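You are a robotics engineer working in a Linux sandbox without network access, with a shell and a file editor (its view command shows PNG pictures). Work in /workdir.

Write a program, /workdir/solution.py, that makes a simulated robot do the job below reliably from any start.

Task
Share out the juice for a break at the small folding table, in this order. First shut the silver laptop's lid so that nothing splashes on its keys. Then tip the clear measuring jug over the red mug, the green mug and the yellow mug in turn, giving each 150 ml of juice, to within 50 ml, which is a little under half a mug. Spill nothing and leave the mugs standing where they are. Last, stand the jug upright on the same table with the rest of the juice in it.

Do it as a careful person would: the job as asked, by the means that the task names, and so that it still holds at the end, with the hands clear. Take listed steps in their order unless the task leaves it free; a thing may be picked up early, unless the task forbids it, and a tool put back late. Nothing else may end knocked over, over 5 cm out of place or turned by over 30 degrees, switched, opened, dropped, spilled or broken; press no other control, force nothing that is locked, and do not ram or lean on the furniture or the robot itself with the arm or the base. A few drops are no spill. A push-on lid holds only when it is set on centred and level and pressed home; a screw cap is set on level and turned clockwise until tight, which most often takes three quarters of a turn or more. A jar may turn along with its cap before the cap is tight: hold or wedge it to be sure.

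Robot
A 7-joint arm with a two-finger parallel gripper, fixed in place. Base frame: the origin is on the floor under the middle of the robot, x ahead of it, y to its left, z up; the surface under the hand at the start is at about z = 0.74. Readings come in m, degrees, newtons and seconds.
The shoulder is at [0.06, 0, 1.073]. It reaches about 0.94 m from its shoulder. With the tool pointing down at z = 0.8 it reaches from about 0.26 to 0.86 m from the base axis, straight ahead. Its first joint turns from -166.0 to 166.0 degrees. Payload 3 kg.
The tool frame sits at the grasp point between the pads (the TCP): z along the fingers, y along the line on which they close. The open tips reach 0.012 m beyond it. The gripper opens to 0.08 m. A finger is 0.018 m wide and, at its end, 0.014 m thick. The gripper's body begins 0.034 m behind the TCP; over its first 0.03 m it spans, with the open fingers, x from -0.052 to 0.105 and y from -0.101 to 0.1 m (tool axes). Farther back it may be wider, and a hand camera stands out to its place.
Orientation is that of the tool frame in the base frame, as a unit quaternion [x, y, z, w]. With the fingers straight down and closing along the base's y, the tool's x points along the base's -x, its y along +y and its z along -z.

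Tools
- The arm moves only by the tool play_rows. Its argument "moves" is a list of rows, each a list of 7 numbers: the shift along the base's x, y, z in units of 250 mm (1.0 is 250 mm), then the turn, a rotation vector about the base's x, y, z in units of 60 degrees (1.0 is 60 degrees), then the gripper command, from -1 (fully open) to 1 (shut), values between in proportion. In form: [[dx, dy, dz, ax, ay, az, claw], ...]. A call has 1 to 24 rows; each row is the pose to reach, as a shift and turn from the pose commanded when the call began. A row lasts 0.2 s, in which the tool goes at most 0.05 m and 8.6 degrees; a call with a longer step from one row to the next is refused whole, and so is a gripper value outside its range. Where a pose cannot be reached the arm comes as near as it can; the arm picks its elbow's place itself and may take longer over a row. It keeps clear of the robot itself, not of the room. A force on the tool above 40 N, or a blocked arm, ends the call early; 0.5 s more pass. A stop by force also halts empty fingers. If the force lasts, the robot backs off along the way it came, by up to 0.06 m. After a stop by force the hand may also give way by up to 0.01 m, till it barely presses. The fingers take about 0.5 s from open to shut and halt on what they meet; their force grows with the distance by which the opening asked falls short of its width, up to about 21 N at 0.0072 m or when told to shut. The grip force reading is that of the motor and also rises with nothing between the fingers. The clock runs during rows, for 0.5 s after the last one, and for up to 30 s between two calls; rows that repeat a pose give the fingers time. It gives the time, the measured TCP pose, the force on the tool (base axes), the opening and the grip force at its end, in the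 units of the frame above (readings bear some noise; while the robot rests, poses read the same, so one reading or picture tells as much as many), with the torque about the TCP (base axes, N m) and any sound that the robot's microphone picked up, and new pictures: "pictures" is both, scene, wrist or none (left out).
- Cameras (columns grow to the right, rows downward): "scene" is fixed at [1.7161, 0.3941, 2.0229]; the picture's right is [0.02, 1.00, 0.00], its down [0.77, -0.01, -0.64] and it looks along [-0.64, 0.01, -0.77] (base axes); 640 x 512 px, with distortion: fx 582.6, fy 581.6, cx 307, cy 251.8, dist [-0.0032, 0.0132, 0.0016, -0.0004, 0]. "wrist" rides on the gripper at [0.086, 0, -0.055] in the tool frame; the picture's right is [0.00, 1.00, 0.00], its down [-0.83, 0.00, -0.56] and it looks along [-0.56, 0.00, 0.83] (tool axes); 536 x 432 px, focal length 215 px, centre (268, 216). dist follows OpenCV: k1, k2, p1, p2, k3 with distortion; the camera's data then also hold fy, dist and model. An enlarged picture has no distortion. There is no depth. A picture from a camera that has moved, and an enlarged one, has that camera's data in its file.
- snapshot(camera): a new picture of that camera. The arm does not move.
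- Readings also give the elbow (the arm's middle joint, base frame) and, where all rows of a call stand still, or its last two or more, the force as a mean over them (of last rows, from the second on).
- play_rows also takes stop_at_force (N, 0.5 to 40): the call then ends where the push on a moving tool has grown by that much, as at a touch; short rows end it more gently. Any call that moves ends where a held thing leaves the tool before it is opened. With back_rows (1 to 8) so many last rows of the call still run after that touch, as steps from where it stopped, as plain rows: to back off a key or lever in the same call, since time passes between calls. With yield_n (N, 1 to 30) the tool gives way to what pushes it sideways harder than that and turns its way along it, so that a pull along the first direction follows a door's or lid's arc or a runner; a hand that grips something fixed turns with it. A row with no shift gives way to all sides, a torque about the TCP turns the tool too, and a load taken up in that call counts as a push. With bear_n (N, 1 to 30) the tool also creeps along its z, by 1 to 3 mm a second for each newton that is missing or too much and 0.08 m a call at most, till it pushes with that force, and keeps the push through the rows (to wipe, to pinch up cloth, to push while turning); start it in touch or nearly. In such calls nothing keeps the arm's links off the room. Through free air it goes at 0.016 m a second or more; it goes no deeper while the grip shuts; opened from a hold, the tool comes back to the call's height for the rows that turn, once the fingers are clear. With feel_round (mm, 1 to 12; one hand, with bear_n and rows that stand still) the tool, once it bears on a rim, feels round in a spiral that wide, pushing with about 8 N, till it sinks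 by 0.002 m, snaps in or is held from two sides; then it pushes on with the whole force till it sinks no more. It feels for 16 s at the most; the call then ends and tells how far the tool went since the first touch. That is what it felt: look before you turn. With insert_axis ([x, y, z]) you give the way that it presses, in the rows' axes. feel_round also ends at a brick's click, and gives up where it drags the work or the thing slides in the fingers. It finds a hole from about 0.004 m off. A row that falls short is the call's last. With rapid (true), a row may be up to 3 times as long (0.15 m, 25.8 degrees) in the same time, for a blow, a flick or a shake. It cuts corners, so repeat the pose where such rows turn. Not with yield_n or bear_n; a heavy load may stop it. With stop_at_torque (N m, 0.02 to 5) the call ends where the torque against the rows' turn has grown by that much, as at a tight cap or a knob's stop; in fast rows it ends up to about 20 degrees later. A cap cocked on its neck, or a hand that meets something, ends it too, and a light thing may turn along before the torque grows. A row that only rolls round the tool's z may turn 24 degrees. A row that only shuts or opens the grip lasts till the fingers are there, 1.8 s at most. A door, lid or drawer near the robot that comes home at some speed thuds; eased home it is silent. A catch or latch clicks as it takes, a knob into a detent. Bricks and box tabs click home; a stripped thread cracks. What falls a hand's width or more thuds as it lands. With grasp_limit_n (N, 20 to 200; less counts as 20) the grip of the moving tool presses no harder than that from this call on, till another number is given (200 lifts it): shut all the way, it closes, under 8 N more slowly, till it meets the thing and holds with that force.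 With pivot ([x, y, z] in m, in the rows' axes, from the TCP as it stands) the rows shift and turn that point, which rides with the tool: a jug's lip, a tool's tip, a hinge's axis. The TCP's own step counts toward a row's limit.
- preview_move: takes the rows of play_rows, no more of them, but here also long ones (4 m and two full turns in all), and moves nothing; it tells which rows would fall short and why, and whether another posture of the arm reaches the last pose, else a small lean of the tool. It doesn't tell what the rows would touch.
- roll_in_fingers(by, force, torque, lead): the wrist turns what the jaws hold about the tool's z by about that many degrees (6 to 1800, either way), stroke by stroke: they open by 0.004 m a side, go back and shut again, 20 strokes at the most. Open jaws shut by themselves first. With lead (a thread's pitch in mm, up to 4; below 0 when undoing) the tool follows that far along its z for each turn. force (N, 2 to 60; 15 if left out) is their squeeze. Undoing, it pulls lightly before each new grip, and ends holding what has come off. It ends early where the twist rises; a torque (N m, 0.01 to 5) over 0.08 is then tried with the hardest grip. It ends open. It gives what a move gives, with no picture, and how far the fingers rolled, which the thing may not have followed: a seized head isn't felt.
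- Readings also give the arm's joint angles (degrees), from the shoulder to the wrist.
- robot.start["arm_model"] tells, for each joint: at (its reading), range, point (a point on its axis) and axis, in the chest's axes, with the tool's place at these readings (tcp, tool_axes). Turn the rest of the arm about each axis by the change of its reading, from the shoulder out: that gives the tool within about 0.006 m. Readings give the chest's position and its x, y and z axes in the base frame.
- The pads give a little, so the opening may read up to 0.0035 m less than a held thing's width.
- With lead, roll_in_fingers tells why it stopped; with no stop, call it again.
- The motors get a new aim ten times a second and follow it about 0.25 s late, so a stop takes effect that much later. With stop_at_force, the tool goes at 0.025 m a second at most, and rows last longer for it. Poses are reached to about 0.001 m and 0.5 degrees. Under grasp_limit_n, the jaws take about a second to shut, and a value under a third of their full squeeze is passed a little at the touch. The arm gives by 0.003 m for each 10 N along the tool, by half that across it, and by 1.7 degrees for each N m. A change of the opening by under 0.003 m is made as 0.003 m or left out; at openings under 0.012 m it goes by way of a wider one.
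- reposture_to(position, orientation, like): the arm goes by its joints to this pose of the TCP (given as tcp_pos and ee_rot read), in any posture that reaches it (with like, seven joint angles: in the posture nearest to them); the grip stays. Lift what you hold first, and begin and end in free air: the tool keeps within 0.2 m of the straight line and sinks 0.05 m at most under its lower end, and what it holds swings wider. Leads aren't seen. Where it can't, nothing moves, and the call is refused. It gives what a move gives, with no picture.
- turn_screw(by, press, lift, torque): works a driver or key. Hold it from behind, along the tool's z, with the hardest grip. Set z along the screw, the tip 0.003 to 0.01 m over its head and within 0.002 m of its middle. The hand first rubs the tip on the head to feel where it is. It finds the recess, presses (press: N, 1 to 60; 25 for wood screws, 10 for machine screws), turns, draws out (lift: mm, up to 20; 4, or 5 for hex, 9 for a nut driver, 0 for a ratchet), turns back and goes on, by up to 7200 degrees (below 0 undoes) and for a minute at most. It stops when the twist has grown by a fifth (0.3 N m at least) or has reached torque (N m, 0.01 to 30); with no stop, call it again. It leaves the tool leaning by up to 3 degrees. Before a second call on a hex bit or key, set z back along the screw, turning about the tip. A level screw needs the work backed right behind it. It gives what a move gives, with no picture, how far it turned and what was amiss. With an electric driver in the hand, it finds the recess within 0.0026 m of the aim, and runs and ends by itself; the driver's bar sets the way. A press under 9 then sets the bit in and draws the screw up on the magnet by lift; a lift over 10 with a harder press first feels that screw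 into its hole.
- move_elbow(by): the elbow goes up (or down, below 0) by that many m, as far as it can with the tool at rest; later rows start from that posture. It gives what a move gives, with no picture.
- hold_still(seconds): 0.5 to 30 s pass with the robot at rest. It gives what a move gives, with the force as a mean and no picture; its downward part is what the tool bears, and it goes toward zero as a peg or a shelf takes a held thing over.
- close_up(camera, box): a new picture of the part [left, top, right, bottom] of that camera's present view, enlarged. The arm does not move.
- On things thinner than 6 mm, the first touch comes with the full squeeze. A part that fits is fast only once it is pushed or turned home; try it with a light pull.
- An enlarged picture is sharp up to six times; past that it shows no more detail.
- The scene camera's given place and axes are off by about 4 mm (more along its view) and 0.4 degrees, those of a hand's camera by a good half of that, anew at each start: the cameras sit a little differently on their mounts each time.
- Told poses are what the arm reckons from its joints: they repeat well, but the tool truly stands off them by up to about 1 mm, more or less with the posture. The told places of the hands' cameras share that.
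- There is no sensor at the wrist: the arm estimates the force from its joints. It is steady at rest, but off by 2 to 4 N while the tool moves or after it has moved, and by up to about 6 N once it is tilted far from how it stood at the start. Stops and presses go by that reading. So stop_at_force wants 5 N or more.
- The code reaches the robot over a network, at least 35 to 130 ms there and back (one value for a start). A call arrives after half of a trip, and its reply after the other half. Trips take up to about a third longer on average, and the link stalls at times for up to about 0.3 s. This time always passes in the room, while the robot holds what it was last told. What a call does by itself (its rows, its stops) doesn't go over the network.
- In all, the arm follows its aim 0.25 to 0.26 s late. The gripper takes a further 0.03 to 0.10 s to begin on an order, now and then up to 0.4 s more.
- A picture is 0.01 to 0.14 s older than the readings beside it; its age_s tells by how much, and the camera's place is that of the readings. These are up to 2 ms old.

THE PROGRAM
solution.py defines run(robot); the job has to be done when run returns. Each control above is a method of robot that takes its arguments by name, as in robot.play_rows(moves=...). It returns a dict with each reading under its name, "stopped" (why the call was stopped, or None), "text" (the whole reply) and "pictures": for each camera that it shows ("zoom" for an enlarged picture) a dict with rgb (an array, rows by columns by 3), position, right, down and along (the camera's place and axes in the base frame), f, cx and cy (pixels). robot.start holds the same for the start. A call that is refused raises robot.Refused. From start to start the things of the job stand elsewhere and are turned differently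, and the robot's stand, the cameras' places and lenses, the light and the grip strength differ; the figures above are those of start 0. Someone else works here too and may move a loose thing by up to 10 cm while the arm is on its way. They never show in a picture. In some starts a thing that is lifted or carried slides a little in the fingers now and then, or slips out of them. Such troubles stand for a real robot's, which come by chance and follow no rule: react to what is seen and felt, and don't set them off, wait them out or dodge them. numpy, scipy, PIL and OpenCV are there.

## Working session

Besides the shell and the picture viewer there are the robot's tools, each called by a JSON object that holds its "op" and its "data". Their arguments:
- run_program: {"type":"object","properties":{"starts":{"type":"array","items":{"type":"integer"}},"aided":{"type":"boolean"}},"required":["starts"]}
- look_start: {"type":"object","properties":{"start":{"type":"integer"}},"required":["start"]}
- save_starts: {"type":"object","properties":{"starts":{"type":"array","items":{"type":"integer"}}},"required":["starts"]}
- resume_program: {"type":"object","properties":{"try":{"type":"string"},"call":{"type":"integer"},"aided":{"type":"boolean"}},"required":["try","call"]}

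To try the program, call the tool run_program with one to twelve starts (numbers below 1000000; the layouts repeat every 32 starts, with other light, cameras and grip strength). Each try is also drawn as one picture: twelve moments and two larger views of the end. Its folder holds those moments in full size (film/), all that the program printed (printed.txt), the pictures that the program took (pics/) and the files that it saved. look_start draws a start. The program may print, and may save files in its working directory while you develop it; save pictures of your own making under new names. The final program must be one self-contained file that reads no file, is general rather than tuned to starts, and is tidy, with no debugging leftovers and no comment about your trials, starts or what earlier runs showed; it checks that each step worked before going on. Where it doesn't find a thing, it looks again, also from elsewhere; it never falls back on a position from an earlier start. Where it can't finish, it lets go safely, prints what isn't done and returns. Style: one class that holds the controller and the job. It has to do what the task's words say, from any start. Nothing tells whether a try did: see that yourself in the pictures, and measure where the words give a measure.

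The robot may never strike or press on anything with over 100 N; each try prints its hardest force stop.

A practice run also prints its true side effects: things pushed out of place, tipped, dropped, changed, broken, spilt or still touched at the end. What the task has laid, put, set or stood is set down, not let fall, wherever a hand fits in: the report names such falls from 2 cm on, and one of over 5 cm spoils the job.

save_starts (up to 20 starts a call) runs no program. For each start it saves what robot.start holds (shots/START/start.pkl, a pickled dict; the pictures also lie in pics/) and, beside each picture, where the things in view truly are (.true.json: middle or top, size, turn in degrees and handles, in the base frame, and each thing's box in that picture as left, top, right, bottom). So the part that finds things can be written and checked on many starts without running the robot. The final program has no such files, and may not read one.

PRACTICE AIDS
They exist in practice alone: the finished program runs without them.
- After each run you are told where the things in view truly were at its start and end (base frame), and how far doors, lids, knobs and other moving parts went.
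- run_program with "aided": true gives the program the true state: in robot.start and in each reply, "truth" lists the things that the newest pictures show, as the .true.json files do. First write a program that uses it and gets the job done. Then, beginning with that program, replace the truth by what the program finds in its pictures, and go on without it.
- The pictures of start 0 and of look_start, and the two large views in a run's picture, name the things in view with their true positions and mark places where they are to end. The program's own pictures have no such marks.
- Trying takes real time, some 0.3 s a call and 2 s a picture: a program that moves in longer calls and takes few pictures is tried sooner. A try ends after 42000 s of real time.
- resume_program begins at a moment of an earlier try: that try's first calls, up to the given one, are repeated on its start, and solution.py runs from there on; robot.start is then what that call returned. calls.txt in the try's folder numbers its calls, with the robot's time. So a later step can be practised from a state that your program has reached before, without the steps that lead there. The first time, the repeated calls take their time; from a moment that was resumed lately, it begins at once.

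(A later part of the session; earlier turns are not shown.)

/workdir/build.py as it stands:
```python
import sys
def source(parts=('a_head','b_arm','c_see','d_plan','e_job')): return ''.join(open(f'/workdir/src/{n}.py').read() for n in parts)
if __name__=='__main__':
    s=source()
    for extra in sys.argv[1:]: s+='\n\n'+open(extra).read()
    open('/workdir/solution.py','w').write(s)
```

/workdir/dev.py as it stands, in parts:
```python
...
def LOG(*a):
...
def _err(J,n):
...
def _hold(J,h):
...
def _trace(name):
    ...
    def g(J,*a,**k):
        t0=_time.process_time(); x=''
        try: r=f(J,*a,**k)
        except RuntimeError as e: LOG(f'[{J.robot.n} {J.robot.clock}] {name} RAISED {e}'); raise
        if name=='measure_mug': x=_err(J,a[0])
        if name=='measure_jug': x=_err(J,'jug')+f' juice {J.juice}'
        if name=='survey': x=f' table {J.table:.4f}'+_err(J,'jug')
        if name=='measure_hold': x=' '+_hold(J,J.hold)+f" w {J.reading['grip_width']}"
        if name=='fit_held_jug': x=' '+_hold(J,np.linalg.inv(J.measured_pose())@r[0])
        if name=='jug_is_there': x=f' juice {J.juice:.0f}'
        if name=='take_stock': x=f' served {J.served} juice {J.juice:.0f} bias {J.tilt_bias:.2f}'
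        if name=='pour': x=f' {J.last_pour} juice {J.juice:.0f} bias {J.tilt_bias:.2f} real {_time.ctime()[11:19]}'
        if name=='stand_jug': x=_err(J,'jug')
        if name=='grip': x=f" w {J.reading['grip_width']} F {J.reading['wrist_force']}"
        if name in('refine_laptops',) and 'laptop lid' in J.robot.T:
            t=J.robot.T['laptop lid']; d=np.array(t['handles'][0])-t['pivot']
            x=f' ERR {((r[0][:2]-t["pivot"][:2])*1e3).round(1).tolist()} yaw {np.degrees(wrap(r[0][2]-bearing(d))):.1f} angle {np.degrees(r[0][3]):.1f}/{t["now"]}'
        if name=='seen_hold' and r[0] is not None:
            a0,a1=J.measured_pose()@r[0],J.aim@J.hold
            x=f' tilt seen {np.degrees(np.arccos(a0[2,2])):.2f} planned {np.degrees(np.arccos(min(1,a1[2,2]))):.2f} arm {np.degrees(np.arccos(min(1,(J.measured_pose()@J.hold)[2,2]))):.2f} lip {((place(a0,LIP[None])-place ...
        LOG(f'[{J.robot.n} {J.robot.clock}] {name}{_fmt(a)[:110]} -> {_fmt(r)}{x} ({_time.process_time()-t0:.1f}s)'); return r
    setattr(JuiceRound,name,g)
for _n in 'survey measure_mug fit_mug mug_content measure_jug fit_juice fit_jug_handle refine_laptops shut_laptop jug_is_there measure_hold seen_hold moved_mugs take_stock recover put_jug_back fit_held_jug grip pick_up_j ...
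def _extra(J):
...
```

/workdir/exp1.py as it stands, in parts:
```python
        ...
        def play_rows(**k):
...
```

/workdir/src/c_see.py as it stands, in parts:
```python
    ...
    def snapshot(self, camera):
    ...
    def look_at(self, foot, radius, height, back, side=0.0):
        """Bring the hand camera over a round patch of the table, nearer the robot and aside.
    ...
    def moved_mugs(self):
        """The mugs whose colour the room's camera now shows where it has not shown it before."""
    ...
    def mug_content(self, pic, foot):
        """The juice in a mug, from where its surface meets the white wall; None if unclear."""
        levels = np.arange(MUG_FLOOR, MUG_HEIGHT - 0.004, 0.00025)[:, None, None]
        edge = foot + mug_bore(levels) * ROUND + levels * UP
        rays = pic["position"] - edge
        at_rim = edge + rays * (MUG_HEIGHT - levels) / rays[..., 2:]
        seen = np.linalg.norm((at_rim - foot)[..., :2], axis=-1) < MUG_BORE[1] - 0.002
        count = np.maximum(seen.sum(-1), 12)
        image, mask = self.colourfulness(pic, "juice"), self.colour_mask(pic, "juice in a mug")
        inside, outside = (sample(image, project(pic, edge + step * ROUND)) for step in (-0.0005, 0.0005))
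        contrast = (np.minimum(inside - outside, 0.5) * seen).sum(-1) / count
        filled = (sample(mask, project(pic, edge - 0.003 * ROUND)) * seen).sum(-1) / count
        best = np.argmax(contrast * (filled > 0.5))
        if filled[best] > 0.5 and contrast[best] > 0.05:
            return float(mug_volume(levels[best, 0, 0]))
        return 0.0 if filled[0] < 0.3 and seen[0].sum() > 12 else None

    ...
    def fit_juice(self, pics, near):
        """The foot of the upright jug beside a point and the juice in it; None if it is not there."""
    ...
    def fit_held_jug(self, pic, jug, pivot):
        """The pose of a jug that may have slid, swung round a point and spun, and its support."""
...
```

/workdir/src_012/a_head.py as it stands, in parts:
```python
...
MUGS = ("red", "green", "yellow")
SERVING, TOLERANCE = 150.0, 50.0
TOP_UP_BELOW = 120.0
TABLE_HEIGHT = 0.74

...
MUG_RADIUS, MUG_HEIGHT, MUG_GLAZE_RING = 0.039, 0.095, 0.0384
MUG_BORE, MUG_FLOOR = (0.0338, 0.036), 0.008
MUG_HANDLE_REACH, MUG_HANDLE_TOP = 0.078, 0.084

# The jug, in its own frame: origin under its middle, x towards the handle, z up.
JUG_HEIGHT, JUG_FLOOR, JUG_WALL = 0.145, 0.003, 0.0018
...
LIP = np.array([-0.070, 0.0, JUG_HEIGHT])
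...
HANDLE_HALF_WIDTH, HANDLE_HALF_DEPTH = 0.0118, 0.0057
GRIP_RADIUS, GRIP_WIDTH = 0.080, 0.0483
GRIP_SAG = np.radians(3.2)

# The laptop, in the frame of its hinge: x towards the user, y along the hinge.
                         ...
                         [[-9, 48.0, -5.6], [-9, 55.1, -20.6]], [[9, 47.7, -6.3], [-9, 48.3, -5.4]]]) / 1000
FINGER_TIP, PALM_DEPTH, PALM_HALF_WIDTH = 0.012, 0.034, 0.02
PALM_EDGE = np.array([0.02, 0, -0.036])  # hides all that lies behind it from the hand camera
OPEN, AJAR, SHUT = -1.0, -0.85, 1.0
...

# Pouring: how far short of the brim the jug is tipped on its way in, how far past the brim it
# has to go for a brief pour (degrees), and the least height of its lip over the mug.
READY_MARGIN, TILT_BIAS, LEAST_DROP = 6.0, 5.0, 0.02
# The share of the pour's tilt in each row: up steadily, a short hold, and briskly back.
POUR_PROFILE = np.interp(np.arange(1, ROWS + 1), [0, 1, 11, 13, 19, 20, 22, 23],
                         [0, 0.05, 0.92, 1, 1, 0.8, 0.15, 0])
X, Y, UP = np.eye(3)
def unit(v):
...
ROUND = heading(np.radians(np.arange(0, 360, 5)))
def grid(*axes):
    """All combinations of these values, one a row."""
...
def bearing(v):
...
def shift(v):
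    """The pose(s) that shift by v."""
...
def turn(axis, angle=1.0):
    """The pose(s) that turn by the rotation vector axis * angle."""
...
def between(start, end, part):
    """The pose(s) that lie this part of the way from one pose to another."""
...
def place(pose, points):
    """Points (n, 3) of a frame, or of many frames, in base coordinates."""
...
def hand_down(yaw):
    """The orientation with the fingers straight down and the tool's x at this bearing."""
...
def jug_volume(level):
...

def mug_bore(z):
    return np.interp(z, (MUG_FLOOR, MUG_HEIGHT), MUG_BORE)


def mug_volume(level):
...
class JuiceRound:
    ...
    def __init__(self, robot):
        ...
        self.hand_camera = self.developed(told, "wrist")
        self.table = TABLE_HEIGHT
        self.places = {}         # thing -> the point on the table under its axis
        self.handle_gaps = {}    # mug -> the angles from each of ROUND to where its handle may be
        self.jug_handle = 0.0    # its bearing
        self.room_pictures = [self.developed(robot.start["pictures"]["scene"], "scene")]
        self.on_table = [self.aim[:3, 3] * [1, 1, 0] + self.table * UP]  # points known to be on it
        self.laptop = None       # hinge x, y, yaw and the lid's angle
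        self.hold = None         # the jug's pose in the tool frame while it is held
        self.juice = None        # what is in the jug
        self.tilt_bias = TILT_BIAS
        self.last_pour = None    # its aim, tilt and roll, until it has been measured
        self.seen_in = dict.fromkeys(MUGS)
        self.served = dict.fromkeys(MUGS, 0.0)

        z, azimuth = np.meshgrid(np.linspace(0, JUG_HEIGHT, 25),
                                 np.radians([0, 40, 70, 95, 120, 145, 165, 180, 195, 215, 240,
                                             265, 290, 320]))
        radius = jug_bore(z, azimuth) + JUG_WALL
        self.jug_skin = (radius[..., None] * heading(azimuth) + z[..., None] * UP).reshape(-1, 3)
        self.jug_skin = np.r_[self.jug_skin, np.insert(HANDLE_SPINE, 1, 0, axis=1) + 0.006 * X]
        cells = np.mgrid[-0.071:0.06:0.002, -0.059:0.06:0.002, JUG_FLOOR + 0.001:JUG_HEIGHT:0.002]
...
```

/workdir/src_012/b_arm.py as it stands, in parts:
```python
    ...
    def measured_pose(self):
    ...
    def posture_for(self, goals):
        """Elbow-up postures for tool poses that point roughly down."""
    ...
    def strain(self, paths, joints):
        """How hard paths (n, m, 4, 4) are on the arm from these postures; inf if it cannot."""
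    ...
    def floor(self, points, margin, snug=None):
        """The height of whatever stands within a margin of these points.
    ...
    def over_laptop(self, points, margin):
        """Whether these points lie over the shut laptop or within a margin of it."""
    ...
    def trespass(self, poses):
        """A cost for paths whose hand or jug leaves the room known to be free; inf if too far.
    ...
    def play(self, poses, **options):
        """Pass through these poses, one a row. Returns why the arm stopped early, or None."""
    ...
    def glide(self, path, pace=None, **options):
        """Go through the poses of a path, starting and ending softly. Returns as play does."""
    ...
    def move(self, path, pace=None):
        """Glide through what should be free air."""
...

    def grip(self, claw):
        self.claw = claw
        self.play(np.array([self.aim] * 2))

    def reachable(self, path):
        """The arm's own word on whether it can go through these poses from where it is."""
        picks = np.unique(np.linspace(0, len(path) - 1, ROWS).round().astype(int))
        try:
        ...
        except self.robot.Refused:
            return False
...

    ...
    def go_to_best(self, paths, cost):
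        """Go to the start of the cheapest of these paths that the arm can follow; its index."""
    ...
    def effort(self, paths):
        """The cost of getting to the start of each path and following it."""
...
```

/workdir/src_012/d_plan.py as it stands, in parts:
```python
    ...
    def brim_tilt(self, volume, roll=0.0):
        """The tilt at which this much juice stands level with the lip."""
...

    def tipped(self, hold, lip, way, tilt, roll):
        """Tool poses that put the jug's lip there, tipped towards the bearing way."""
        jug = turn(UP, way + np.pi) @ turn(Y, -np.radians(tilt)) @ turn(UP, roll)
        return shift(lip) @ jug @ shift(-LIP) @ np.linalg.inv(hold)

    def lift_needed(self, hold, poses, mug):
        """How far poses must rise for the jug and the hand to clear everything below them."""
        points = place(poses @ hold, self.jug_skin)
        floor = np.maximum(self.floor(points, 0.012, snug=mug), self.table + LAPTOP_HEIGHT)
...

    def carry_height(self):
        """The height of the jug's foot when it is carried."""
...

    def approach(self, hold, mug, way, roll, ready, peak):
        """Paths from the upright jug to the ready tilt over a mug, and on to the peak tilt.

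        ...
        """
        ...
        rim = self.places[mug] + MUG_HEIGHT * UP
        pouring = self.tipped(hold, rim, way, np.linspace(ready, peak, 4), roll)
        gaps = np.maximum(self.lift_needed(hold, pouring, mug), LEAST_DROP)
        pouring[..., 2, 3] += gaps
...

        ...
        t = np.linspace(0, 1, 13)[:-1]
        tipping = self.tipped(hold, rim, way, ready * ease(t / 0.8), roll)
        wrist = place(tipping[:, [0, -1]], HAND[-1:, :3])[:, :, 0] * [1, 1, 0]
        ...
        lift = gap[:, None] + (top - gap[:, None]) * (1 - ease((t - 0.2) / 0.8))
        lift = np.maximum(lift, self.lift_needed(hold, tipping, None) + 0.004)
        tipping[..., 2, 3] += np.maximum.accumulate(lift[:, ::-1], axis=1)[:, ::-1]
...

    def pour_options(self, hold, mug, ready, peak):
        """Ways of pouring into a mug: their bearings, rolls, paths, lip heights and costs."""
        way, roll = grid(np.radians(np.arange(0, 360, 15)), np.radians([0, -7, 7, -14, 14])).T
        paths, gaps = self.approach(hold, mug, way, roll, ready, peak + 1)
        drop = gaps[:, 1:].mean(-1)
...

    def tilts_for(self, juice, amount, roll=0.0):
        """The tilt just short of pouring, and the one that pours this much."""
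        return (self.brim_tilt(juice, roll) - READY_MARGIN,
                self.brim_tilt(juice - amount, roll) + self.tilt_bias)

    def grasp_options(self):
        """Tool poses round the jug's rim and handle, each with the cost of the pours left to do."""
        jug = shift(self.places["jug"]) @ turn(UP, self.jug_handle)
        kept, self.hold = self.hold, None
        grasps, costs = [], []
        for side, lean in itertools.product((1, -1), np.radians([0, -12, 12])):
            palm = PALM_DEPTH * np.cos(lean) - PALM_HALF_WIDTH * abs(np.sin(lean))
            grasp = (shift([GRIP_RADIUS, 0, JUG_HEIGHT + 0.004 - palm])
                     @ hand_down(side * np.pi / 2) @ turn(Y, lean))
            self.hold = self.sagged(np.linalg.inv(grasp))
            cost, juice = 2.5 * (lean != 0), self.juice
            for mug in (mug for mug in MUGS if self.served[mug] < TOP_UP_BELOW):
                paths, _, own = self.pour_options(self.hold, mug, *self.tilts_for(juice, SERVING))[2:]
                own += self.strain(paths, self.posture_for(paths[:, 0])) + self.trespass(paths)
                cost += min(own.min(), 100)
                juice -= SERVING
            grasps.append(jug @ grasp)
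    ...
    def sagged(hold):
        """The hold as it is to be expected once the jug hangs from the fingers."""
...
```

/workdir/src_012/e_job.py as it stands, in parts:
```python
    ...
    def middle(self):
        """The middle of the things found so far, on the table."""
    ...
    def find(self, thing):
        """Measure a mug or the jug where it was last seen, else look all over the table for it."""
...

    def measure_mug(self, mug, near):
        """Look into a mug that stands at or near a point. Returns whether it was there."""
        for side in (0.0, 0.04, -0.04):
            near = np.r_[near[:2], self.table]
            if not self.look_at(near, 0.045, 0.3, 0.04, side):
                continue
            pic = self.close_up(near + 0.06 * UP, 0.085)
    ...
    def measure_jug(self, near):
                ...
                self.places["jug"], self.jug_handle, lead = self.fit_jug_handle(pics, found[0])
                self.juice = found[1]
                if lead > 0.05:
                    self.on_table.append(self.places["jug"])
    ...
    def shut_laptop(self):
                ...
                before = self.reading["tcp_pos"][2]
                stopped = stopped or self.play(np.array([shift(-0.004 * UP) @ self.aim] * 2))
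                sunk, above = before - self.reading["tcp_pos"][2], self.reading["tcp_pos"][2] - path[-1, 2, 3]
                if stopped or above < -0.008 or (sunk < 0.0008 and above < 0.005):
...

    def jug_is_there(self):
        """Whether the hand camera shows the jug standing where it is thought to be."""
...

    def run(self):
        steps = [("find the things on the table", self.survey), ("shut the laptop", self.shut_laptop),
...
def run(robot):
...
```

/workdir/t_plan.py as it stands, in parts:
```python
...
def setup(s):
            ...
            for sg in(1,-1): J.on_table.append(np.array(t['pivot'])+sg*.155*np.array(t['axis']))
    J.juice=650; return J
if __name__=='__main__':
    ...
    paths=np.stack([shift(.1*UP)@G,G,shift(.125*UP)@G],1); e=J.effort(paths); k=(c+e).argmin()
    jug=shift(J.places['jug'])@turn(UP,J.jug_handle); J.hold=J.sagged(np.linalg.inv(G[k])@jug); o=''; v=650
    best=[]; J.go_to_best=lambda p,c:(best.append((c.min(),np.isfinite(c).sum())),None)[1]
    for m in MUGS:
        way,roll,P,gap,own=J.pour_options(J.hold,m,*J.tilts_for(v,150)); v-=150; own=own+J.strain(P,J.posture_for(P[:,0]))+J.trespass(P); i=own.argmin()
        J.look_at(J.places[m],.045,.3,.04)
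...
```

```bash
cd /workdir; python - <<'EOF'
def sub(p, pairs):
    s=open(p).read()
    for a,b in pairs:
        if isinstance(a,tuple):
            i=s.index(a[0]); j=s.index(a[1],i) if a[1] else len(s); s=s[:i]+b+s[j:]
        else:
            assert s.count(a)==1,(p,a,s.count(a)); s=s.replace(a,b)
    open(p,'w').write(s)

sub('src/a_head.py',[
('TOP_UP_BELOW = 120.0\n','TOP_UP_BELOW, TOP_UP_TO = 122.0, 142.0\n'),
('MUG_HANDLE_REACH, MUG_HANDLE_TOP = 0.078, 0.084\n','MUG_HANDLE_REACH, MUG_HANDLE_TOP = 0.078, 0.084\nMENISCUS = 0.0012  # how far the juice stands above its rounded edge\n'),
('''GRIP_RADIUS, GRIP_WIDTH = 0.080, 0.0483
GRIP_SAG = np.radians(3.2)
''','''
# The grip: the TCP in the jug's frame, the cant that lays the inner pad flat on the wall, and the
# openings through which the fingers close softly on wall and handle.
GRIP_POINT, GRIP_CANT, GRIP_WIDTH = np.array([0.0782, 0, 0.110]), np.radians(6), 0.0485
CLOSING = np.array([0.066, 0.060, 0.056, 0.052, 0.048, 0.044, 0.044, 0, 0, 0])
# How far the jug may have slid before it is gripped anew, and before a pour is called off.
SLIDE_TO_REGRIP, SLIDE_TO_CALL_OFF = 0.007, 0.014
'''),
('''FINGER_TIP, PALM_DEPTH, PALM_HALF_WIDTH = 0.012, 0.034, 0.02
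''','''FINGER_TIP, FULL_OPENING = 0.012, 0.08
'''),
(('# Pouring: how far short','# The share of'),'''# Pouring (degrees): how far short of the brim the jug is tipped on its way in, how far past the
# brim it has to go for a brief pour, and the widest sweep from the one to the other.
READY_MARGIN, TILT_BIAS, MOST_SWEEP = 6.0, 5.3, 25.0
LEAST_DROP = 0.02  # from the jug's lip to the mug's rim
'''),
('''def mug_bore(z):''','''def jug_level(volume):
    levels = np.linspace(JUG_FLOOR, JUG_HEIGHT, 30)
    return np.interp(volume, jug_volume(levels), levels)


def mug_bore(z):'''),
('''        self.hold = None         # the jug's pose in the tool frame while it is held
        self.juice = None        # what is in the jug
''','''        self.home = None         # where the jug was first picked up
        self.hold = None         # the jug's pose in the tool frame while it is held
        self.juice = None        # what is left in the jug
'''),
('''        self.last_pour = None    # its aim, tilt and roll, until it has been measured
        self.seen_in = dict.fromkeys(MUGS)
''','''        self.last_pour = None    # its tilt and roll, until it has been measured
        self.seen_in = {}        # thing -> the juice last seen in it
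'''),
])

sub('src/b_arm.py',[
(('    def grip(self, claw):','    def reachable'),'''    def grip(self, *claws):
        """Stand still while the fingers follow these commands, one a row."""
        self.claw = claws[-1]
        self.reading = self.robot.play_rows(moves=[[0] * 6 + [float(claw)] for claw in claws])
        if self.reading["stopped"]:
            self.aim = self.measured_pose()

'''),
])

sub('src/c_see.py',[
('return float(mug_volume(levels[best, 0, 0]))','return float(mug_volume(levels[best, 0, 0] + MENISCUS))'),
])

sub('src/d_plan.py',[
(('    def tilts_for',None),'''    def tilts_for(self, juice, amount, roll=0.0):
        """The tilt just short of pouring, and the one that pours this much."""
        ready = self.brim_tilt(juice) - READY_MARGIN
        return ready, min(self.brim_tilt(juice - amount, roll) + self.tilt_bias, ready + MOST_SWEEP)

    def grasp_options(self):
        """The two tool poses round the jug's wall and handle, and the cost of the pours left."""
        grasps = shift(GRIP_POINT) @ turn(Y, GRIP_CANT) @ hand_down(np.radians([90, -90]))
        costs = np.zeros(len(grasps))
        for index, hold in enumerate(np.linalg.inv(grasps)):
            self.hold, juice = hold, self.juice
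            for mug in (mug for mug in MUGS if self.served[mug] < TOP_UP_BELOW):
                amount = SERVING - self.served[mug]
                paths, _, cost = self.pour_options(mug, *self.tilts_for(juice, amount))[2:]
                cost += self.strain(paths, self.posture_for(paths[:, 0])) + self.trespass(paths)
                costs[index] += min(cost.min(), 100)
                juice -= amount
        self.hold = None
        return self.jug_pose() @ grasps, costs

'''),
('def tipped(self, hold, lip','def tipped(self, lip'),
('@ shift(-LIP) @ np.linalg.inv(hold)','@ shift(-LIP) @ np.linalg.inv(self.hold)'),
('def lift_needed(self, hold, poses, mug)','def lift_needed(self, poses, mug)'),
('place(poses @ hold, self.jug_skin)','place(poses @ self.hold, self.jug_skin)'),
('def approach(self, hold, mug','def approach(self, mug'),
('pouring = self.tipped(hold, rim','pouring = self.tipped(rim'),
('self.lift_needed(hold, pouring','self.lift_needed(pouring'),
('tipping = self.tipped(hold, rim','tipping = self.tipped(rim'),
('self.lift_needed(hold, tipping','self.lift_needed(tipping'),
('def pour_options(self, hold, mug','def pour_options(self, mug'),
('self.approach(hold, mug','self.approach(mug'),
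])

sub('src/e_job.py',[
('''    def measure_mug(self, mug, near):
        """Look into a mug that stands at or near a point. Returns whether it was there."""
        for side in (0.0, 0.04, -0.04):
            near = np.r_[near[:2], self.table]
            if not self.look_at(near, 0.045, 0.3, 0.04, side):
''','''    def measure_mug(self, mug, near, sides=(0.0, 0.04, -0.04)):
        """Look into a mug that stands at or near a point. Returns whether it was there."""
        height, back = (0.26, 0.11) if self.last_pour else (0.3, 0.04)  # a level shows best aslant
        for side in sides:
            near = np.r_[near[:2], self.table]
            if not self.look_at(near, 0.045, height, back, side):
'''),
('''                self.juice = found[1]
''','''                self.seen_in["jug"] = found[1]
'''),
('''                stopped = stopped or self.play(np.array([shift(-0.004 * UP) @ self.aim] * 2))
''','''                stopped = stopped or self.glide(shift(-0.004 * UP) @ self.aim, (0.0006, 1.0))
'''),
(('    def jug_is_there','    def run(self):'),'''    def jug_pose(self):
        return shift(self.places["jug"]) @ turn(UP, self.jug_handle)

    def jug_is_there(self):
        """Whether the hand camera shows the juice's surface where it is thought to be."""
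        pic = self.snapshot("wrist")
        found = self.fit_juice([pic], self.places["jug"])
        if found is None:
            return False
        seen, expected = (foot + jug_level(juice) * UP
                          for foot, juice in (found, (self.places["jug"], self.seen_in["jug"])))
        return np.linalg.norm(np.cross(seen - expected, unit(expected - pic["position"]))) < 0.006

    def jug_is_gripped(self):
        return abs(self.reading["grip_width"] - GRIP_WIDTH) < 0.005

    def pick_up_jug(self):
        for _ in range(6):
            self.find("jug")
            if self.home is None:
                self.home, self.juice = self.places["jug"], self.seen_in["jug"]
            grasps, cost = self.grasp_options()
            paths = shift(np.outer([0.11, 0.055, 0, 0.125], UP)) @ grasps[:, None]
            self.claw = AJAR
            index = self.go_to_best(paths, cost + self.effort(paths))
            if index is None:
                raise RuntimeError("the jug's handle is out of reach")
            above, near, grasp, lifted = paths[index]
            if not self.jug_is_there():
                continue
            self.move(near)
            if self.jug_is_there():
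                self.glide(grasp, (0.005, 1.0), stop_at_force=8)
            if self.aim[2, 3] < grasp[2, 3] + 0.003:
                self.grip(*(SHUT - 2 * CLOSING / FULL_OPENING))
                hold = np.linalg.inv(self.measured_pose()) @ self.jug_pose()
                if self.jug_is_gripped() and not self.glide(lifted, (0.008, 1.0)):
                    self.hold = hold
                    return
                self.grip(AJAR, AJAR)
            self.move(above)
        raise RuntimeError("the jug could not be picked up")

    def measure_slide(self):
        """See how the jug now hangs. Returns how far it has slid in the fingers; inf if unclear."""
        if self.reading["grip_width"] < 0.006:
            raise RuntimeError("the jug has slipped out of the fingers")
        tool, before = self.measured_pose(), np.linalg.inv(self.hold)[:3, 3]
        jug, support = self.fit_held_jug(self.snapshot("wrist"), tool @ self.hold, before)
        if support < 0.45:
            return np.inf
        seen = np.linalg.inv(tool) @ jug
        has_slid = np.linalg.norm(np.linalg.inv(seen)[:3, 3] - before) > 0.003
        self.hold = between(self.hold, seen, 0.9 if has_slid else 0.3)
        slide = np.linalg.norm(np.linalg.inv(self.hold)[1:3, 3] - GRIP_POINT[1:])
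        return slide if self.jug_is_gripped() else np.inf

    def holds_jug_well(self):
        """Whether the jug is in the hand. One that has slid too far is set down first."""
        if self.hold is not None and self.measure_slide() > SLIDE_TO_REGRIP:
            self.stand_jug()
        return self.hold is not None

    def stand_jug(self):
        """Set the jug down near where it stood, towards the mugs rather than the table's edge."""
        for mug in self.moved_mugs():
            self.find(mug)
        inward = unit((self.middle() - self.home) * [1, 1, 0])
        handle, step = grid(bearing(ROUND[::3]), (0.03, 0.015, 0.0, 0.06, 0.1, 0.15)).T
        feet = self.home + step[:, None] * inward
        heights = shift(np.outer([self.carry_height() - self.table, 0.025, -0.008], UP))
        jugs = heights @ (shift(feet) @ turn(UP, handle))[:, None]
        skin = place(jugs[:, -1], self.jug_skin)
        free = ((self.floor(skin, 0.015) == self.table) & ~self.over_laptop(skin, 0.015)).all(-1)
        paths = jugs @ np.linalg.inv(self.hold)
        cost = self.effort(paths) + 40 * np.abs(step - 0.03)
        index = self.go_to_best(paths, np.where(free, cost, np.inf))
        if index is None:
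            raise RuntimeError("no place for the jug is in reach")
        self.measure_slide()
        above, near, down = jugs[index] @ np.linalg.inv(self.hold)
        self.move(near, (0.012, 1.0))
        for force in (6, 10):
            self.glide(down, (0.003, 1.0), stop_at_force=force)
            if (self.measured_pose() @ self.hold)[2, 3] < self.table + 0.004:
                break
        self.grip(AJAR, AJAR)
        self.places["jug"], self.jug_handle, self.hold = feet[index], handle[index], None
        self.seen_in["jug"] = self.juice
        self.move(above, (0.012, 1.0))

    def put_jug_back(self):
        if self.hold is not None:
            self.stand_jug()
        if not self.jug_is_there():
            self.find("jug")

    # ------------------------------------------------------------------ pouring

    def pour(self, mug, amount):
        """Tip about this much into a mug, unless a mug or the hold has shifted on the way there."""
        ready, peak = self.tilts_for(self.juice, amount)
        way, roll, paths, gaps, cost = self.pour_options(mug, ready, peak)
        index = self.go_to_best(paths, cost + self.effort(paths))
        if index is None:
            raise RuntimeError(f"the {mug} mug is out of reach")
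        top = self.tilts_for(self.juice, amount, roll[index])[1]
        tilts = ready + (top - ready) * POUR_PROFILE
        gap = np.interp(tilts, np.linspace(ready, peak + 1, 4), gaps[index])
        lips = self.places[mug] + (MUG_HEIGHT + gap[:, None]) * UP
        way_in = paths[index, :-3] @ self.hold
        if self.measure_slide() > SLIDE_TO_REGRIP:
            return
        if not (self.glide(way_in @ np.linalg.inv(self.hold))
                or self.measure_slide() > SLIDE_TO_CALL_OFF or self.moved_mugs()):
            rows = self.tipped(lips, way[index], tilts, roll[index])
            self.move(rows[-1])
            stopped = self.play(rows)
            self.last_pour = top, roll[index]
            if not stopped:
                self.play(rows[[-1] * 3])
        way_in = way_in @ np.linalg.inv(self.hold)
        reached = np.linalg.norm(way_in - self.aim, axis=(1, 2)).argmin()
        self.move(way_in[reached::-1])

    def take_stock(self, mug):
        """Book what the last pour gave a mug, looking again if that comes as a surprise."""
        self.find(mug)
        readings = [self.seen_in[mug]]
        if readings[0] is None or abs(readings[0] - SERVING) > TOLERANCE / 2:
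            readings += [self.seen_in[mug] for side in (0.04, -0.04)
                         if self.measure_mug(mug, self.places[mug], [side])]
        readings = [reading for reading in readings if reading is not None]
        if not readings:
            raise RuntimeError(f"the juice in the {mug} mug cannot be measured")
        given = max(np.median(readings) - self.served[mug], 0)
        self.served[mug] += given
        self.juice -= given
        (tilt, roll), self.last_pour = self.last_pour, None
        surprise = tilt - self.brim_tilt(self.juice, roll) - self.tilt_bias
        self.tilt_bias += np.clip(0.5 * surprise, -2, 2)

    def serve(self, mug):
        for _ in range(14):
            held = self.holds_jug_well()
            if self.last_pour:
                self.take_stock(mug)
                if self.served[mug] >= TOP_UP_BELOW:
                    return
            elif not held:
                self.pick_up_jug()
            else:
                for other in sorted(self.moved_mugs() - {mug}) + [mug]:
                    self.find(other)
                if self.holds_jug_well():
                    self.pour(mug, (TOP_UP_TO if self.served[mug] else SERVING) - self.served[mug])
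        raise RuntimeError(f"the {mug} mug could not be filled")

    # ------------------------------------------------------------------ the whole job

    def recover(self):
        """Rise clear of the table, and set the jug down if it is still held."""
        self.grip(self.claw)
        if self.reading["grip_width"] < 0.006:
            self.hold = None
        elif self.hold is None:
            self.grip(min(self.claw, AJAR), min(self.claw, AJAR))
        self.move(shift(max(self.table + 0.24 - self.aim[2, 3], 0.01) * UP) @ self.aim)
        if self.hold is not None:
            self.stand_jug()
        self.grip(OPEN, OPEN)

    def succeeds(self, action, *arguments):
        try:
            action(*arguments)
        except (RuntimeError, self.robot.Refused) as trouble:
            print(f"Trouble: {trouble}.")
            return False
        return True

    def attempt(self, *step):
        """Try a step of the job a few times. Returns whether it was done."""
        for _ in range(3):
            if self.succeeds(*step):
                return True
            self.succeeds(self.recover)
        return False

'''),
])

sub('t_plan.py',[
("jug=shift(J.places['jug'])@turn(UP,J.jug_handle); J.hold=J.sagged(np.linalg.inv(G[k])@jug)","jug=J.jug_pose(); J.hold=np.linalg.inv(G[k])@jug; J.home=J.places['jug']; J.moved_mugs=set"),
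("J.pour_options(J.hold,m,","J.pour_options(m,"),("J.juice=650","J.juice=610"),("v=650","v=610"),
])
sub('dev.py',[
("        if name=='measure_hold': x=' '+_hold(J,J.hold)+f\" w {J.reading['grip_width']}\"\n        if name=='fit_held_jug': x=' '+_hold(J,np.linalg.inv(J.measured_pose())@r[0])\n",
 "        if name=='measure_slide': x=' '+_hold(J,J.hold)+f\" w {J.reading['grip_width']}\"\n"),
("x=_err(J,'jug')+f' juice {J.juice}'","x=_err(J,'jug')+f' juice {J.seen_in.get(\"jug\")} book {J.juice}'"),
("        if name=='jug_is_there': x=f' juice {J.juice:.0f}'\n",""),
(("        if name=='seen_hold'","        LOG(f'[{J.robot.n}"),""),
("measure_hold seen_hold moved_mugs","measure_slide moved_mugs"),("put_jug_back fit_held_jug grip","put_jug_back grip"),
])
EOF
python t_plan.py
```

```text
0 1  | 0.71 r0 g27 c1.4 n91 L0.2 | 0.54 r0 g23 c0.9 n67 L0.1 | 0.49 r0 g21 c0.5 n65 L0.1 stand 0.2 126 2s
1 1  | 0.79 r0 g27 c2.7 n17 L0.3 | 0.56 r0 g23 c0.8 n66 L0.1 | 0.44 r0 g21 c0.5 n65 L0.1 stand 0.2 109 2s
2 1  | 0.59 r0 g27 c1.4 n61 L0.1 | 0.47 r0 g23 c0.8 n65 L0.1 | 0.33 r0 g21 c1.8 n39 L0.1 stand 0.2 130 2s
3 0  | 0.70 r0 g27 c1.4 n89 L0.2 | 0.55 r0 g23 c0.9 n91 L0.2 | 0.53 r0 g21 c0.5 n95 L0.1 stand 0.4 61 2s
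4 0  | 0.73 r0 g27 c1.4 n78 L0.2 | 0.67 r0 g23 c0.9 n102 L0.2 | 0.43 r0 g21 c0.5 n94 L0.3 stand 0.3 126 2s
5 1  | 0.67 r0 g27 c1.4 n95 L0.3 | 0.62 r0 g23 c0.8 n85 L0.1 | 0.36 r0 g21 c0.9 n60 L0.3 stand 0.3 121 2s
6 1  | 0.71 r0 g27 c1.4 n96 L0.2 | 0.49 r0 g23 c0.9 n64 L0.1 | 0.43 r0 g21 c0.5 n65 L0.1 stand 0.2 97 2s
7 0  | 0.76 r0 g27 c1.4 n45 L0.3 | 0.55 r0 g23 c0.8 n92 L0.1 | 0.32 r0 g21 c1.7 n55 L0.3 stand 0.3 124 2s
8 1  | 0.72 r0 g27 c1.4 n84 L0.2 | 0.55 r0 g23 c0.9 n52 L0.1 | 0.43 r0 g21 c0.5 n64 L0.1 stand 0.2 77 2s
9 1  | 0.75 r0 g27 c1.4 n58 L0.4 | 0.55 r0 g23 c0.9 n58 L0.1 | 0.39 r0 g21 c0.6 n62 L0.1 stand 0.2 129 3s
10 1  | 0.63 r0 g27 c1.4 n91 L0.2 | 0.59 r0 g23 c0.9 n74 L0.2 | 0.38 r0 g21 c0.7 n63 L0.1 stand 0.2 108 2s
11 1  | 0.68 r0 g27 c1.4 n73 L0.3 | 0.58 r0 g23 c0.9 n68 L0.2 | 0.39 r0 g21 c0.6 n63 L0.2 stand 0.3 128 2s
12 1  | 0.75 r0 g27 c1.4 n49 L0.4 | 0.60 r0 g23 c0.8 n76 L0.2 | 0.31 r0 g21 c2.4 n30 L0.2 stand 0.2 127 2s
13 0  | 0.65 r0 g27 c1.4 n104 L0.2 | 0.52 r0 g23 c0.9 n93 L0.2 | 0.34 r0 g21 c1.2 n76 L0.3 stand 0.3 105 2s
14 1  | 0.75 r0 g27 c1.4 n56 L0.4 | 0.64 r0 g23 c0.9 n80 L0.2 | 0.48 r0 g21 c0.5 n65 L0.1 stand 0.2 108 2s
15 0  | 0.68 r0 g27 c1.4 n104 L0.1 | 0.57 r0 g23 c0.8 n90 L0.1 | 0.42 r0 g21 c0.5 n95 L0.3 stand 0.3 109 2s
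16 0  | 0.69 r0 g27 c1.4 n104 L0.2 | 0.52 r0 g23 c0.8 n92 L0.1 | 0.31 r0 g21 c1.9 n53 L0.4 stand 0.3 105 2s
17 0  | 0.77 r0 g27 c1.5 n38 L0.2 | 0.67 r0 g23 c0.9 n101 L0.2 | 0.50 r0 g21 c0.5 n95 L0.1 stand 0.3 103 2s
18 0  | 0.66 r0 g27 c1.4 n103 L0.2 | 0.53 r0 g23 c0.9 n91 L0.1 | 0.34 r0 g21 c1.2 n76 L0.4 stand 0.3 118 2s
19 1  | 0.47 r0 g27 c1.4 n50 L0.1 | 0.55 r0 g23 c0.9 n67 L0.2 | 0.53 r0 g21 c0.5 n64 L0.2 stand 0.2 121 2s
20 1  | 0.81 r-7 g27 c5.0 n9 L0.2 | 0.48 r0 g23 c0.8 n65 L0.2 | 0.41 r0 g21 c0.5 n65 L0.2 stand 0.3 120 2s
21 0  | 0.77 r0 g27 c1.7 n37 L0.2 | 0.63 r0 g23 c0.8 n102 L0.1 | 0.46 r0 g21 c0.5 n95 L0.5 stand 0.2 97 2s
22 0  | 0.69 r0 g27 c1.4 n81 L0.2 | 0.54 r0 g23 c0.8 n79 L0.2 | 0.39 r0 g21 c0.6 n94 L0.5 stand 0.3 67 2s
23 0  | 0.79 r0 g27 c2.9 n22 L0.2 | 0.38 r0 g23 c1.2 n79 L0.2 | 0.48 r0 g21 c0.5 n95 L0.1 stand 0.3 87 2s
24 0  | 0.71 r0 g27 c1.4 n89 L0.2 | 0.51 r0 g23 c0.8 n84 L0.1 | 0.35 r0 g21 c1.0 n85 L0.2 stand 0.4 123 2s
25 1  | 0.68 r0 g27 c1.4 n97 L0.2 | 0.52 r0 g23 c0.8 n66 L0.2 | 0.33 r0 g21 c1.6 n41 L0.2 stand 0.3 104 2s
26 0  | 0.77 r0 g27 c1.5 n35 L0.2 | 0.64 r0 g23 c0.9 n102 L0.3 | 0.49 r0 g21 c0.5 n95 L0.2 stand 0.2 124 2s
27 0  | 0.72 r0 g27 c1.4 n63 L0.3 | 0.66 r0 g23 c0.8 n92 L0.2 | 0.43 r0 g21 c0.5 n95 L0.2 stand 0.4 114 2s
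28 1  | 0.81 r-7 g27 c4.5 n9 L0.2 | 0.52 r0 g23 c0.9 n65 L0.2 | 0.37 r0 g21 c0.8 n61 L0.4 stand 0.3 126 2s
29 1  | 0.76 r0 g27 c1.4 n42 L0.3 | 0.71 r0 g23 c1.2 n72 L0.3 | 0.42 r0 g21 c0.5 n65 L0.2 stand 0.3 127 2s
30 1  | 0.67 r0 g27 c1.5 n75 L0.4 | 0.58 r0 g23 c0.8 n67 L0.2 | 0.37 r0 g21 c0.8 n61 L0.1 stand 0.2 100 2s
31 1  | 0.79 r-7 g27 c3.0 n15 L0.2 | 0.50 r0 g23 c0.8 n64 L0.2 | 0.32 r0 g21 c2.0 n35 L0.2 stand 0.3 131 2s
```

```bash
cd /workdir; python build.py dev.py && python -c "import ast;ast.parse(open('solution.py').read())" && python -m pyflakes solution.py 2>/dev/null | head
```

```text
(no output)
```

{"op": "run_program", "data": {"starts": [6,7,8,10,12,31,20,28,23,13], "aided": true}}

```text
start 6: the program ran to its end; ended at 241 s after 185 calls; force stops 0; side effects: none; picture: runs/016_start6/film.png
truly, at the start (base frame, m): laptop lid middle [0.802, 0.454, 0.822], turned to 37.5 degrees (shut 0.0, open 125.0); measuring jug middle [0.304, 0.57, 0.812], turned -22.0 degrees; mug middle [0.481, 0.584, 0.787], turned 108.0 degrees; mug middle [0.363, 0.373, 0.787], turned -87.0 degrees; mug middle [0.426, 0.19, 0.787], turned -175.0 degrees; small folding table top [0.74, 0.39, 0.74], turned 180.0 degrees
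truly, at the end (base frame, m): laptop lid middle [0.8, 0.429, 0.757], turned to -0.0 degrees (shut 0.0, open 125.0); measuring jug middle [0.313, 0.54, 0.812], turned -74.0 degrees; mug middle [0.481, 0.584, 0.787], turned 108.0 degrees; mug middle [0.363, 0.373, 0.787], turned -87.0 degrees; mug middle [0.426, 0.19, 0.787], turned -175.0 degrees; small folding table top [0.74, 0.39, 0.74], turned 180.0 degrees
truly, parts that move: laptop lid turns from 0 (shut) to 125 (open) degrees: 37.5 at the start, -0 to 37.5 on the way, -0 at the end; mesh office chair backrest turns from 0 (shut) to 18 (open) degrees: -0 at the start, -0 to -0 on the way, -0 at the end
The red mug holds about 148 ml.
The green mug holds about 146 ml.
The yellow mug holds about 125 ml.
All steps are done.

start 7: the program ran to its end; ended at 522 s after 383 calls; force stops 0; side effects: jug was dropped, not set down; picture: runs/016_start7/film.png
truly, at the start (base frame, m): laptop lid middle [0.802, 0.454, 0.822], turned to 37.5 degrees (shut 0.0, open 125.0); measuring jug middle [0.332, 0.479, 0.812], turned 139.0 degrees; mug middle [0.51, 0.586, 0.787], turned -108.0 degrees; mug middle [0.556, 0.277, 0.787], turned 40.0 degrees; mug middle [0.307, 0.224, 0.787], turned 9.0 degrees; small folding table top [0.74, 0.39, 0.74], turned 180.0 degrees
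truly, at the end (base frame, m): laptop lid middle [0.8, 0.43, 0.757], turned to -0.0 degrees (shut 0.0, open 125.0); measuring jug middle [0.365, 0.431, 0.812], turned -90.0 degrees; mug middle [0.51, 0.586, 0.787], turned -108.0 degrees; mug middle [0.556, 0.277, 0.787], turned 40.0 degrees; mug middle [0.307, 0.224, 0.787], turned 9.0 degrees; small folding table top [0.74, 0.39, 0.74], turned 180.0 degrees
truly, parts that move: laptop lid turns from 0 (shut) to 125 (open) degrees: 37.5 at the start, -0 to 37.5 on the way, -0 at the end; mesh office chair backrest turns from 0 (shut) to 18 (open) degrees: -0 at the start, -0 to -0 on the way, -0 at the end
Trouble: the arm stopped in row 8: the held thing left the tool; the commanded pose is now the measured one.
The red mug holds about 178 ml.
The green mug holds about 138 ml.
The yellow mug holds about 139 ml.
All steps are done.

start 8: the program ran to its end; ended at 259 s after 200 calls; force stops 0; side effects: spilled 7 ml or g; picture: runs/016_start8/film.png
truly, at the start (base frame, m): laptop lid middle [0.802, 0.554, 0.822], turned to 37.5 degrees (shut 0.0, open 125.0); measuring jug middle [0.334, 0.68, 0.812], turned -94.0 degrees; mug middle [0.549, 0.551, 0.787], turned 81.0 degrees; mug middle [0.31, 0.489, 0.787], turned 158.0 degrees; mug middle [0.355, 0.294, 0.787], turned -76.0 degrees; small folding table top [0.74, 0.49, 0.74], turned 180.0 degrees
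truly, at the end (base frame, m): laptop lid middle [0.8, 0.53, 0.757], turned to -0.0 degrees (shut 0.0, open 125.0); measuring jug middle [0.332, 0.65, 0.812], turned -105.0 degrees; mug middle [0.549, 0.551, 0.787], turned 81.0 degrees; mug middle [0.31, 0.489, 0.787], turned 158.0 degrees; mug middle [0.355, 0.294, 0.787], turned -76.0 degrees; small folding table top [0.74, 0.49, 0.74], turned 180.0 degrees
truly, parts that move: laptop lid turns from 0 (shut) to 125 (open) degrees: 37.5 at the start, -0 to 37.5 on the way, -0 at the end
The red mug holds about 133 ml.
The green mug holds about 132 ml.
The yellow mug holds about 122 ml.
All steps are done.

start 10: the program ran to its end; ended at 261 s after 205 calls; force stops 0; side effects: none; picture: runs/016_start10/film.png
truly, at the start (base frame, m): laptop lid middle [0.802, 0.405, 0.822], turned to 37.5 degrees (shut 0.0, open 125.0); measuring jug middle [0.345, 0.496, 0.812], turned -71.0 degrees; mug middle [0.553, 0.387, 0.787], turned 151.0 degrees; mug middle [0.623, 0.135, 0.787], turned -106.0 degrees; mug middle [0.244, 0.339, 0.787], turned -2.0 degrees; far studio speaker middle [-0.13, 0.54, 1.025], turned 150.0 degrees
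truly, at the end (base frame, m): laptop lid middle [0.8, 0.38, 0.757], turned to -0.0 degrees (shut 0.0, open 125.0); measuring jug middle [0.36, 0.471, 0.812], turned -89.0 degrees; mug middle [0.553, 0.387, 0.787], turned 151.0 degrees; mug middle [0.623, 0.135, 0.787], turned -106.0 degrees; mug middle [0.244, 0.339, 0.787], turned -2.0 degrees; small folding table top [0.74, 0.34, 0.74], turned -180.0 degrees; far studio speaker middle [-0.13, 0.54, 1.025], turned 150.0 degrees
truly, parts that move: laptop lid turns from 0 (shut) to 125 (open) degrees: 37.5 at the start, -0 to 37.5 on the way, -0 at the end; mesh office chair backrest turns from 0 (shut) to 18 (open) degrees: -0 at the start, -0 to -0 on the way, -0 at the end
The red mug holds about 141 ml.
The green mug holds about 122 ml.
The yellow mug holds about 160 ml.
All steps are done.

start 12: the program ran to its end; ended at 210 s after 144 calls; force stops 0; side effects: none; picture: runs/016_start12/film.png
truly, at the start (base frame, m): laptop lid middle [0.802, 0.455, 0.822], turned to 37.5 degrees (shut 0.0, open 125.0); measuring jug middle [0.34, 0.585, 0.812], turned -16.0 degrees; mug middle [0.566, 0.544, 0.787], turned -79.0 degrees; mug middle [0.532, 0.389, 0.787], turned -9.0 degrees; mug middle [0.337, 0.182, 0.787], turned 35.0 degrees; small folding table top [0.74, 0.39, 0.74], turned -180.0 degrees; far studio speaker middle [-0.13, 0.59, 1.025], turned 150.0 degrees
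truly, at the end (base frame, m): laptop lid middle [0.8, 0.43, 0.757], turned to -0.0 degrees (shut 0.0, open 125.0); measuring jug middle [0.344, 0.552, 0.812], turned -89.0 degrees; mug middle [0.566, 0.544, 0.787], turned -79.0 degrees; mug middle [0.532, 0.389, 0.787], turned -9.0 degrees; mug middle [0.337, 0.182, 0.787], turned 35.0 degrees; small folding table top [0.74, 0.39, 0.74], turned -180.0 degrees; laptop middle [0.8, 0.43, 0.747], turned -4.0 degrees
truly, parts that move: laptop lid turns from 0 (shut) to 125 (open) degrees: 37.5 at the start, -0 to 37.5 on the way, -0 at the end; mesh office chair backrest turns from 0 (shut) to 18 (open) degrees: -0 at the start, -0 to -0 on the way, -0 at the end
The red mug holds about 154 ml.
The green mug holds about 143 ml.
The yellow mug holds about 128 ml.
All steps are done.

start 31: the program ran to its end; ended at 302 s after 231 calls; force stops 0; side effects: none; picture: runs/016_start31/film.png
truly, at the start (base frame, m): laptop lid middle [0.802, 0.505, 0.822], turned to 37.5 degrees (shut 0.0, open 125.0); measuring jug middle [0.294, 0.599, 0.812], turned -9.0 degrees; mug middle [0.507, 0.667, 0.787], turned 4.0 degrees; mug middle [0.484, 0.279, 0.787], turned -20.0 degrees; mug middle [0.306, 0.235, 0.787], turned 52.0 degrees; small folding table top [0.74, 0.44, 0.74], turned -180.0 degrees
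truly, at the end (base frame, m): laptop lid middle [0.8, 0.48, 0.757], turned to -0.0 degrees (shut 0.0, open 125.0); measuring jug middle [0.303, 0.563, 0.812], turned -60.0 degrees; mug middle [0.507, 0.668, 0.787], turned 4.0 degrees; mug middle [0.484, 0.279, 0.787], turned -20.0 degrees; mug middle [0.306, 0.235, 0.787], turned 52.0 degrees; small folding table top [0.74, 0.44, 0.74], turned -180.0 degrees
truly, parts that move: laptop lid turns from 0 (shut) to 125 (open) degrees: 37.5 at the start, -0 to 37.5 on the way, -0 at the end; mesh office chair backrest turns from 0 (shut) to 18 (open) degrees: -0 at the start, -0 to -0 on the way, -0 at the end
The red mug holds about 155 ml.
The green mug holds about 146 ml.
The yellow mug holds about 141 ml.
All steps are done.

start 20: the program ran to its end; ended at 274 s after 210 calls; force stops 0; side effects: none; picture: runs/016_start20/film.png
truly, at the start (base frame, m): laptop lid middle [0.802, 0.504, 0.822], turned to 37.5 degrees (shut 0.0, open 125.0); measuring jug middle [0.353, 0.557, 0.812], turned 48.0 degrees; mug middle [0.538, 0.661, 0.787], turned -6.0 degrees; mug middle [0.459, 0.279, 0.787], turned 87.0 degrees; mug middle [0.323, 0.337, 0.787], turned 86.0 degrees; small folding table top [0.74, 0.44, 0.74], turned 180.0 degrees
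truly, at the end (base frame, m): laptop lid middle [0.8, 0.479, 0.757], turned to -0.0 degrees (shut 0.0, open 125.0); measuring jug middle [0.361, 0.503, 0.812], turned -75.0 degrees; mug middle [0.538, 0.661, 0.787], turned -6.0 degrees; mug middle [0.459, 0.279, 0.787], turned 87.0 degrees; mug middle [0.323, 0.337, 0.787], turned 86.0 degrees; small folding table top [0.74, 0.44, 0.74], turned 180.0 degrees
truly, parts that move: laptop lid turns from 0 (shut) to 125 (open) degrees: 37.5 at the start, -0 to 37.5 on the way, -0 at the end
The red mug holds about 144 ml.
The green mug holds about 152 ml.
The yellow mug holds about 124 ml.
All steps are done.

start 28: the program ran to its end; ended at 286 s after 208 calls; force stops 0; side effects: none; picture: runs/016_start28/film.png
truly, at the start (base frame, m): laptop lid middle [0.802, 0.505, 0.822], turned to 37.5 degrees (shut 0.0, open 125.0); measuring jug middle [0.3, 0.514, 0.812], turned 4.0 degrees; mug middle [0.543, 0.635, 0.787], turned 175.0 degrees; mug middle [0.513, 0.229, 0.787], turned -106.0 degrees; mug middle [0.292, 0.311, 0.787], turned 74.0 degrees; small folding table top [0.74, 0.44, 0.74], turned -180.0 degrees
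truly, at the end (base frame, m): laptop lid middle [0.8, 0.48, 0.757], turned to -0.0 degrees (shut 0.0, open 125.0); measuring jug middle [0.315, 0.482, 0.812], turned -46.0 degrees; mug middle [0.543, 0.635, 0.787], turned 175.0 degrees; mug middle [0.513, 0.229, 0.787], turned -106.0 degrees; mug middle [0.292, 0.311, 0.787], turned 74.0 degrees; small folding table top [0.74, 0.44, 0.74], turned -180.0 degrees
truly, parts that move: laptop lid turns from 0 (shut) to 125 (open) degrees: 37.5 at the start, -0 to 37.5 on the way, -0 at the end; mesh office chair backrest turns from 0 (shut) to 18 (open) degrees: -0 at the start, -0 to -0 on the way, -0 at the end
The red mug holds about 152 ml.
The green mug holds about 136 ml.
The yellow mug holds about 125 ml.
All steps are done.

start 23: the program ran to its end; ended at 208 s after 159 calls; force stops 0; side effects: none; picture: runs/016_start23/film.png
truly, at the start (base frame, m): laptop lid middle [0.802, 0.504, 0.822], turned to 37.5 degrees (shut 0.0, open 125.0); measuring jug middle [0.513, 0.48, 0.812], turned -178.0 degrees; mug middle [0.49, 0.637, 0.787], turned -137.0 degrees; mug middle [0.352, 0.232, 0.787], turned -80.0 degrees; mug middle [0.335, 0.378, 0.787], turned -90.0 degrees; small folding table top [0.74, 0.44, 0.74], turned 180.0 degrees
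truly, at the end (base frame, m): laptop lid middle [0.8, 0.479, 0.757], turned to -0.0 degrees (shut 0.0, open 125.0); measuring jug middle [0.485, 0.463, 0.812], turned -165.0 degrees; mug middle [0.49, 0.637, 0.787], turned -137.0 degrees; mug middle [0.352, 0.232, 0.787], turned -80.0 degrees; mug middle [0.335, 0.378, 0.787], turned -90.0 degrees; small folding table top [0.74, 0.44, 0.74], turned 180.0 degrees
truly, parts that move: laptop lid turns from 0 (shut) to 125 (open) degrees: 37.5 at the start, -0 to 37.5 on the way, -0 at the end; mesh office chair backrest turns from 0 (shut) to 18 (open) degrees: -0 at the start, -0 to -0 on the way, -0 at the end; far studio speaker level knob turns from 0 (shut) to 120 (open) degrees: 60 at the start, 60 to 60 on the way, 60 at the end
The red mug holds about 144 ml.
The green mug holds about 150 ml.
The yellow mug holds about 122 ml.
All steps are done.

start 13: the program ran to its end; ended at 261 s after 191 calls; force stops 0; side effects: none; picture: runs/016_start13/film.png
truly, at the start (base frame, m): laptop lid middle [0.802, 0.455, 0.822], turned to 37.5 degrees (shut 0.0, open 125.0); measuring jug middle [0.343, 0.566, 0.812], turned -167.0 degrees; mug middle [0.525, 0.43, 0.787], turned -173.0 degrees; mug middle [0.541, 0.233, 0.787], turned 42.0 degrees; mug middle [0.354, 0.209, 0.787], turned 32.0 degrees; small folding table top [0.74, 0.39, 0.74], turned -180.0 degrees
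truly, at the end (base frame, m): laptop lid middle [0.8, 0.43, 0.757], turned to -0.0 degrees (shut 0.0, open 125.0); measuring jug middle [0.372, 0.526, 0.812], turned -75.0 degrees; mug middle [0.525, 0.43, 0.787], turned -173.0 degrees; mug middle [0.541, 0.233, 0.787], turned 42.0 degrees; mug middle [0.354, 0.209, 0.787], turned 32.0 degrees; small folding table top [0.74, 0.39, 0.74], turned -180.0 degrees
truly, parts that move: laptop lid turns from 0 (shut) to 125 (open) degrees: 37.5 at the start, 0 to 37.5 on the way, -0 at the end
The red mug holds about 153 ml.
The green mug holds about 160 ml.
The yellow mug holds about 135 ml.
All steps are done.
```

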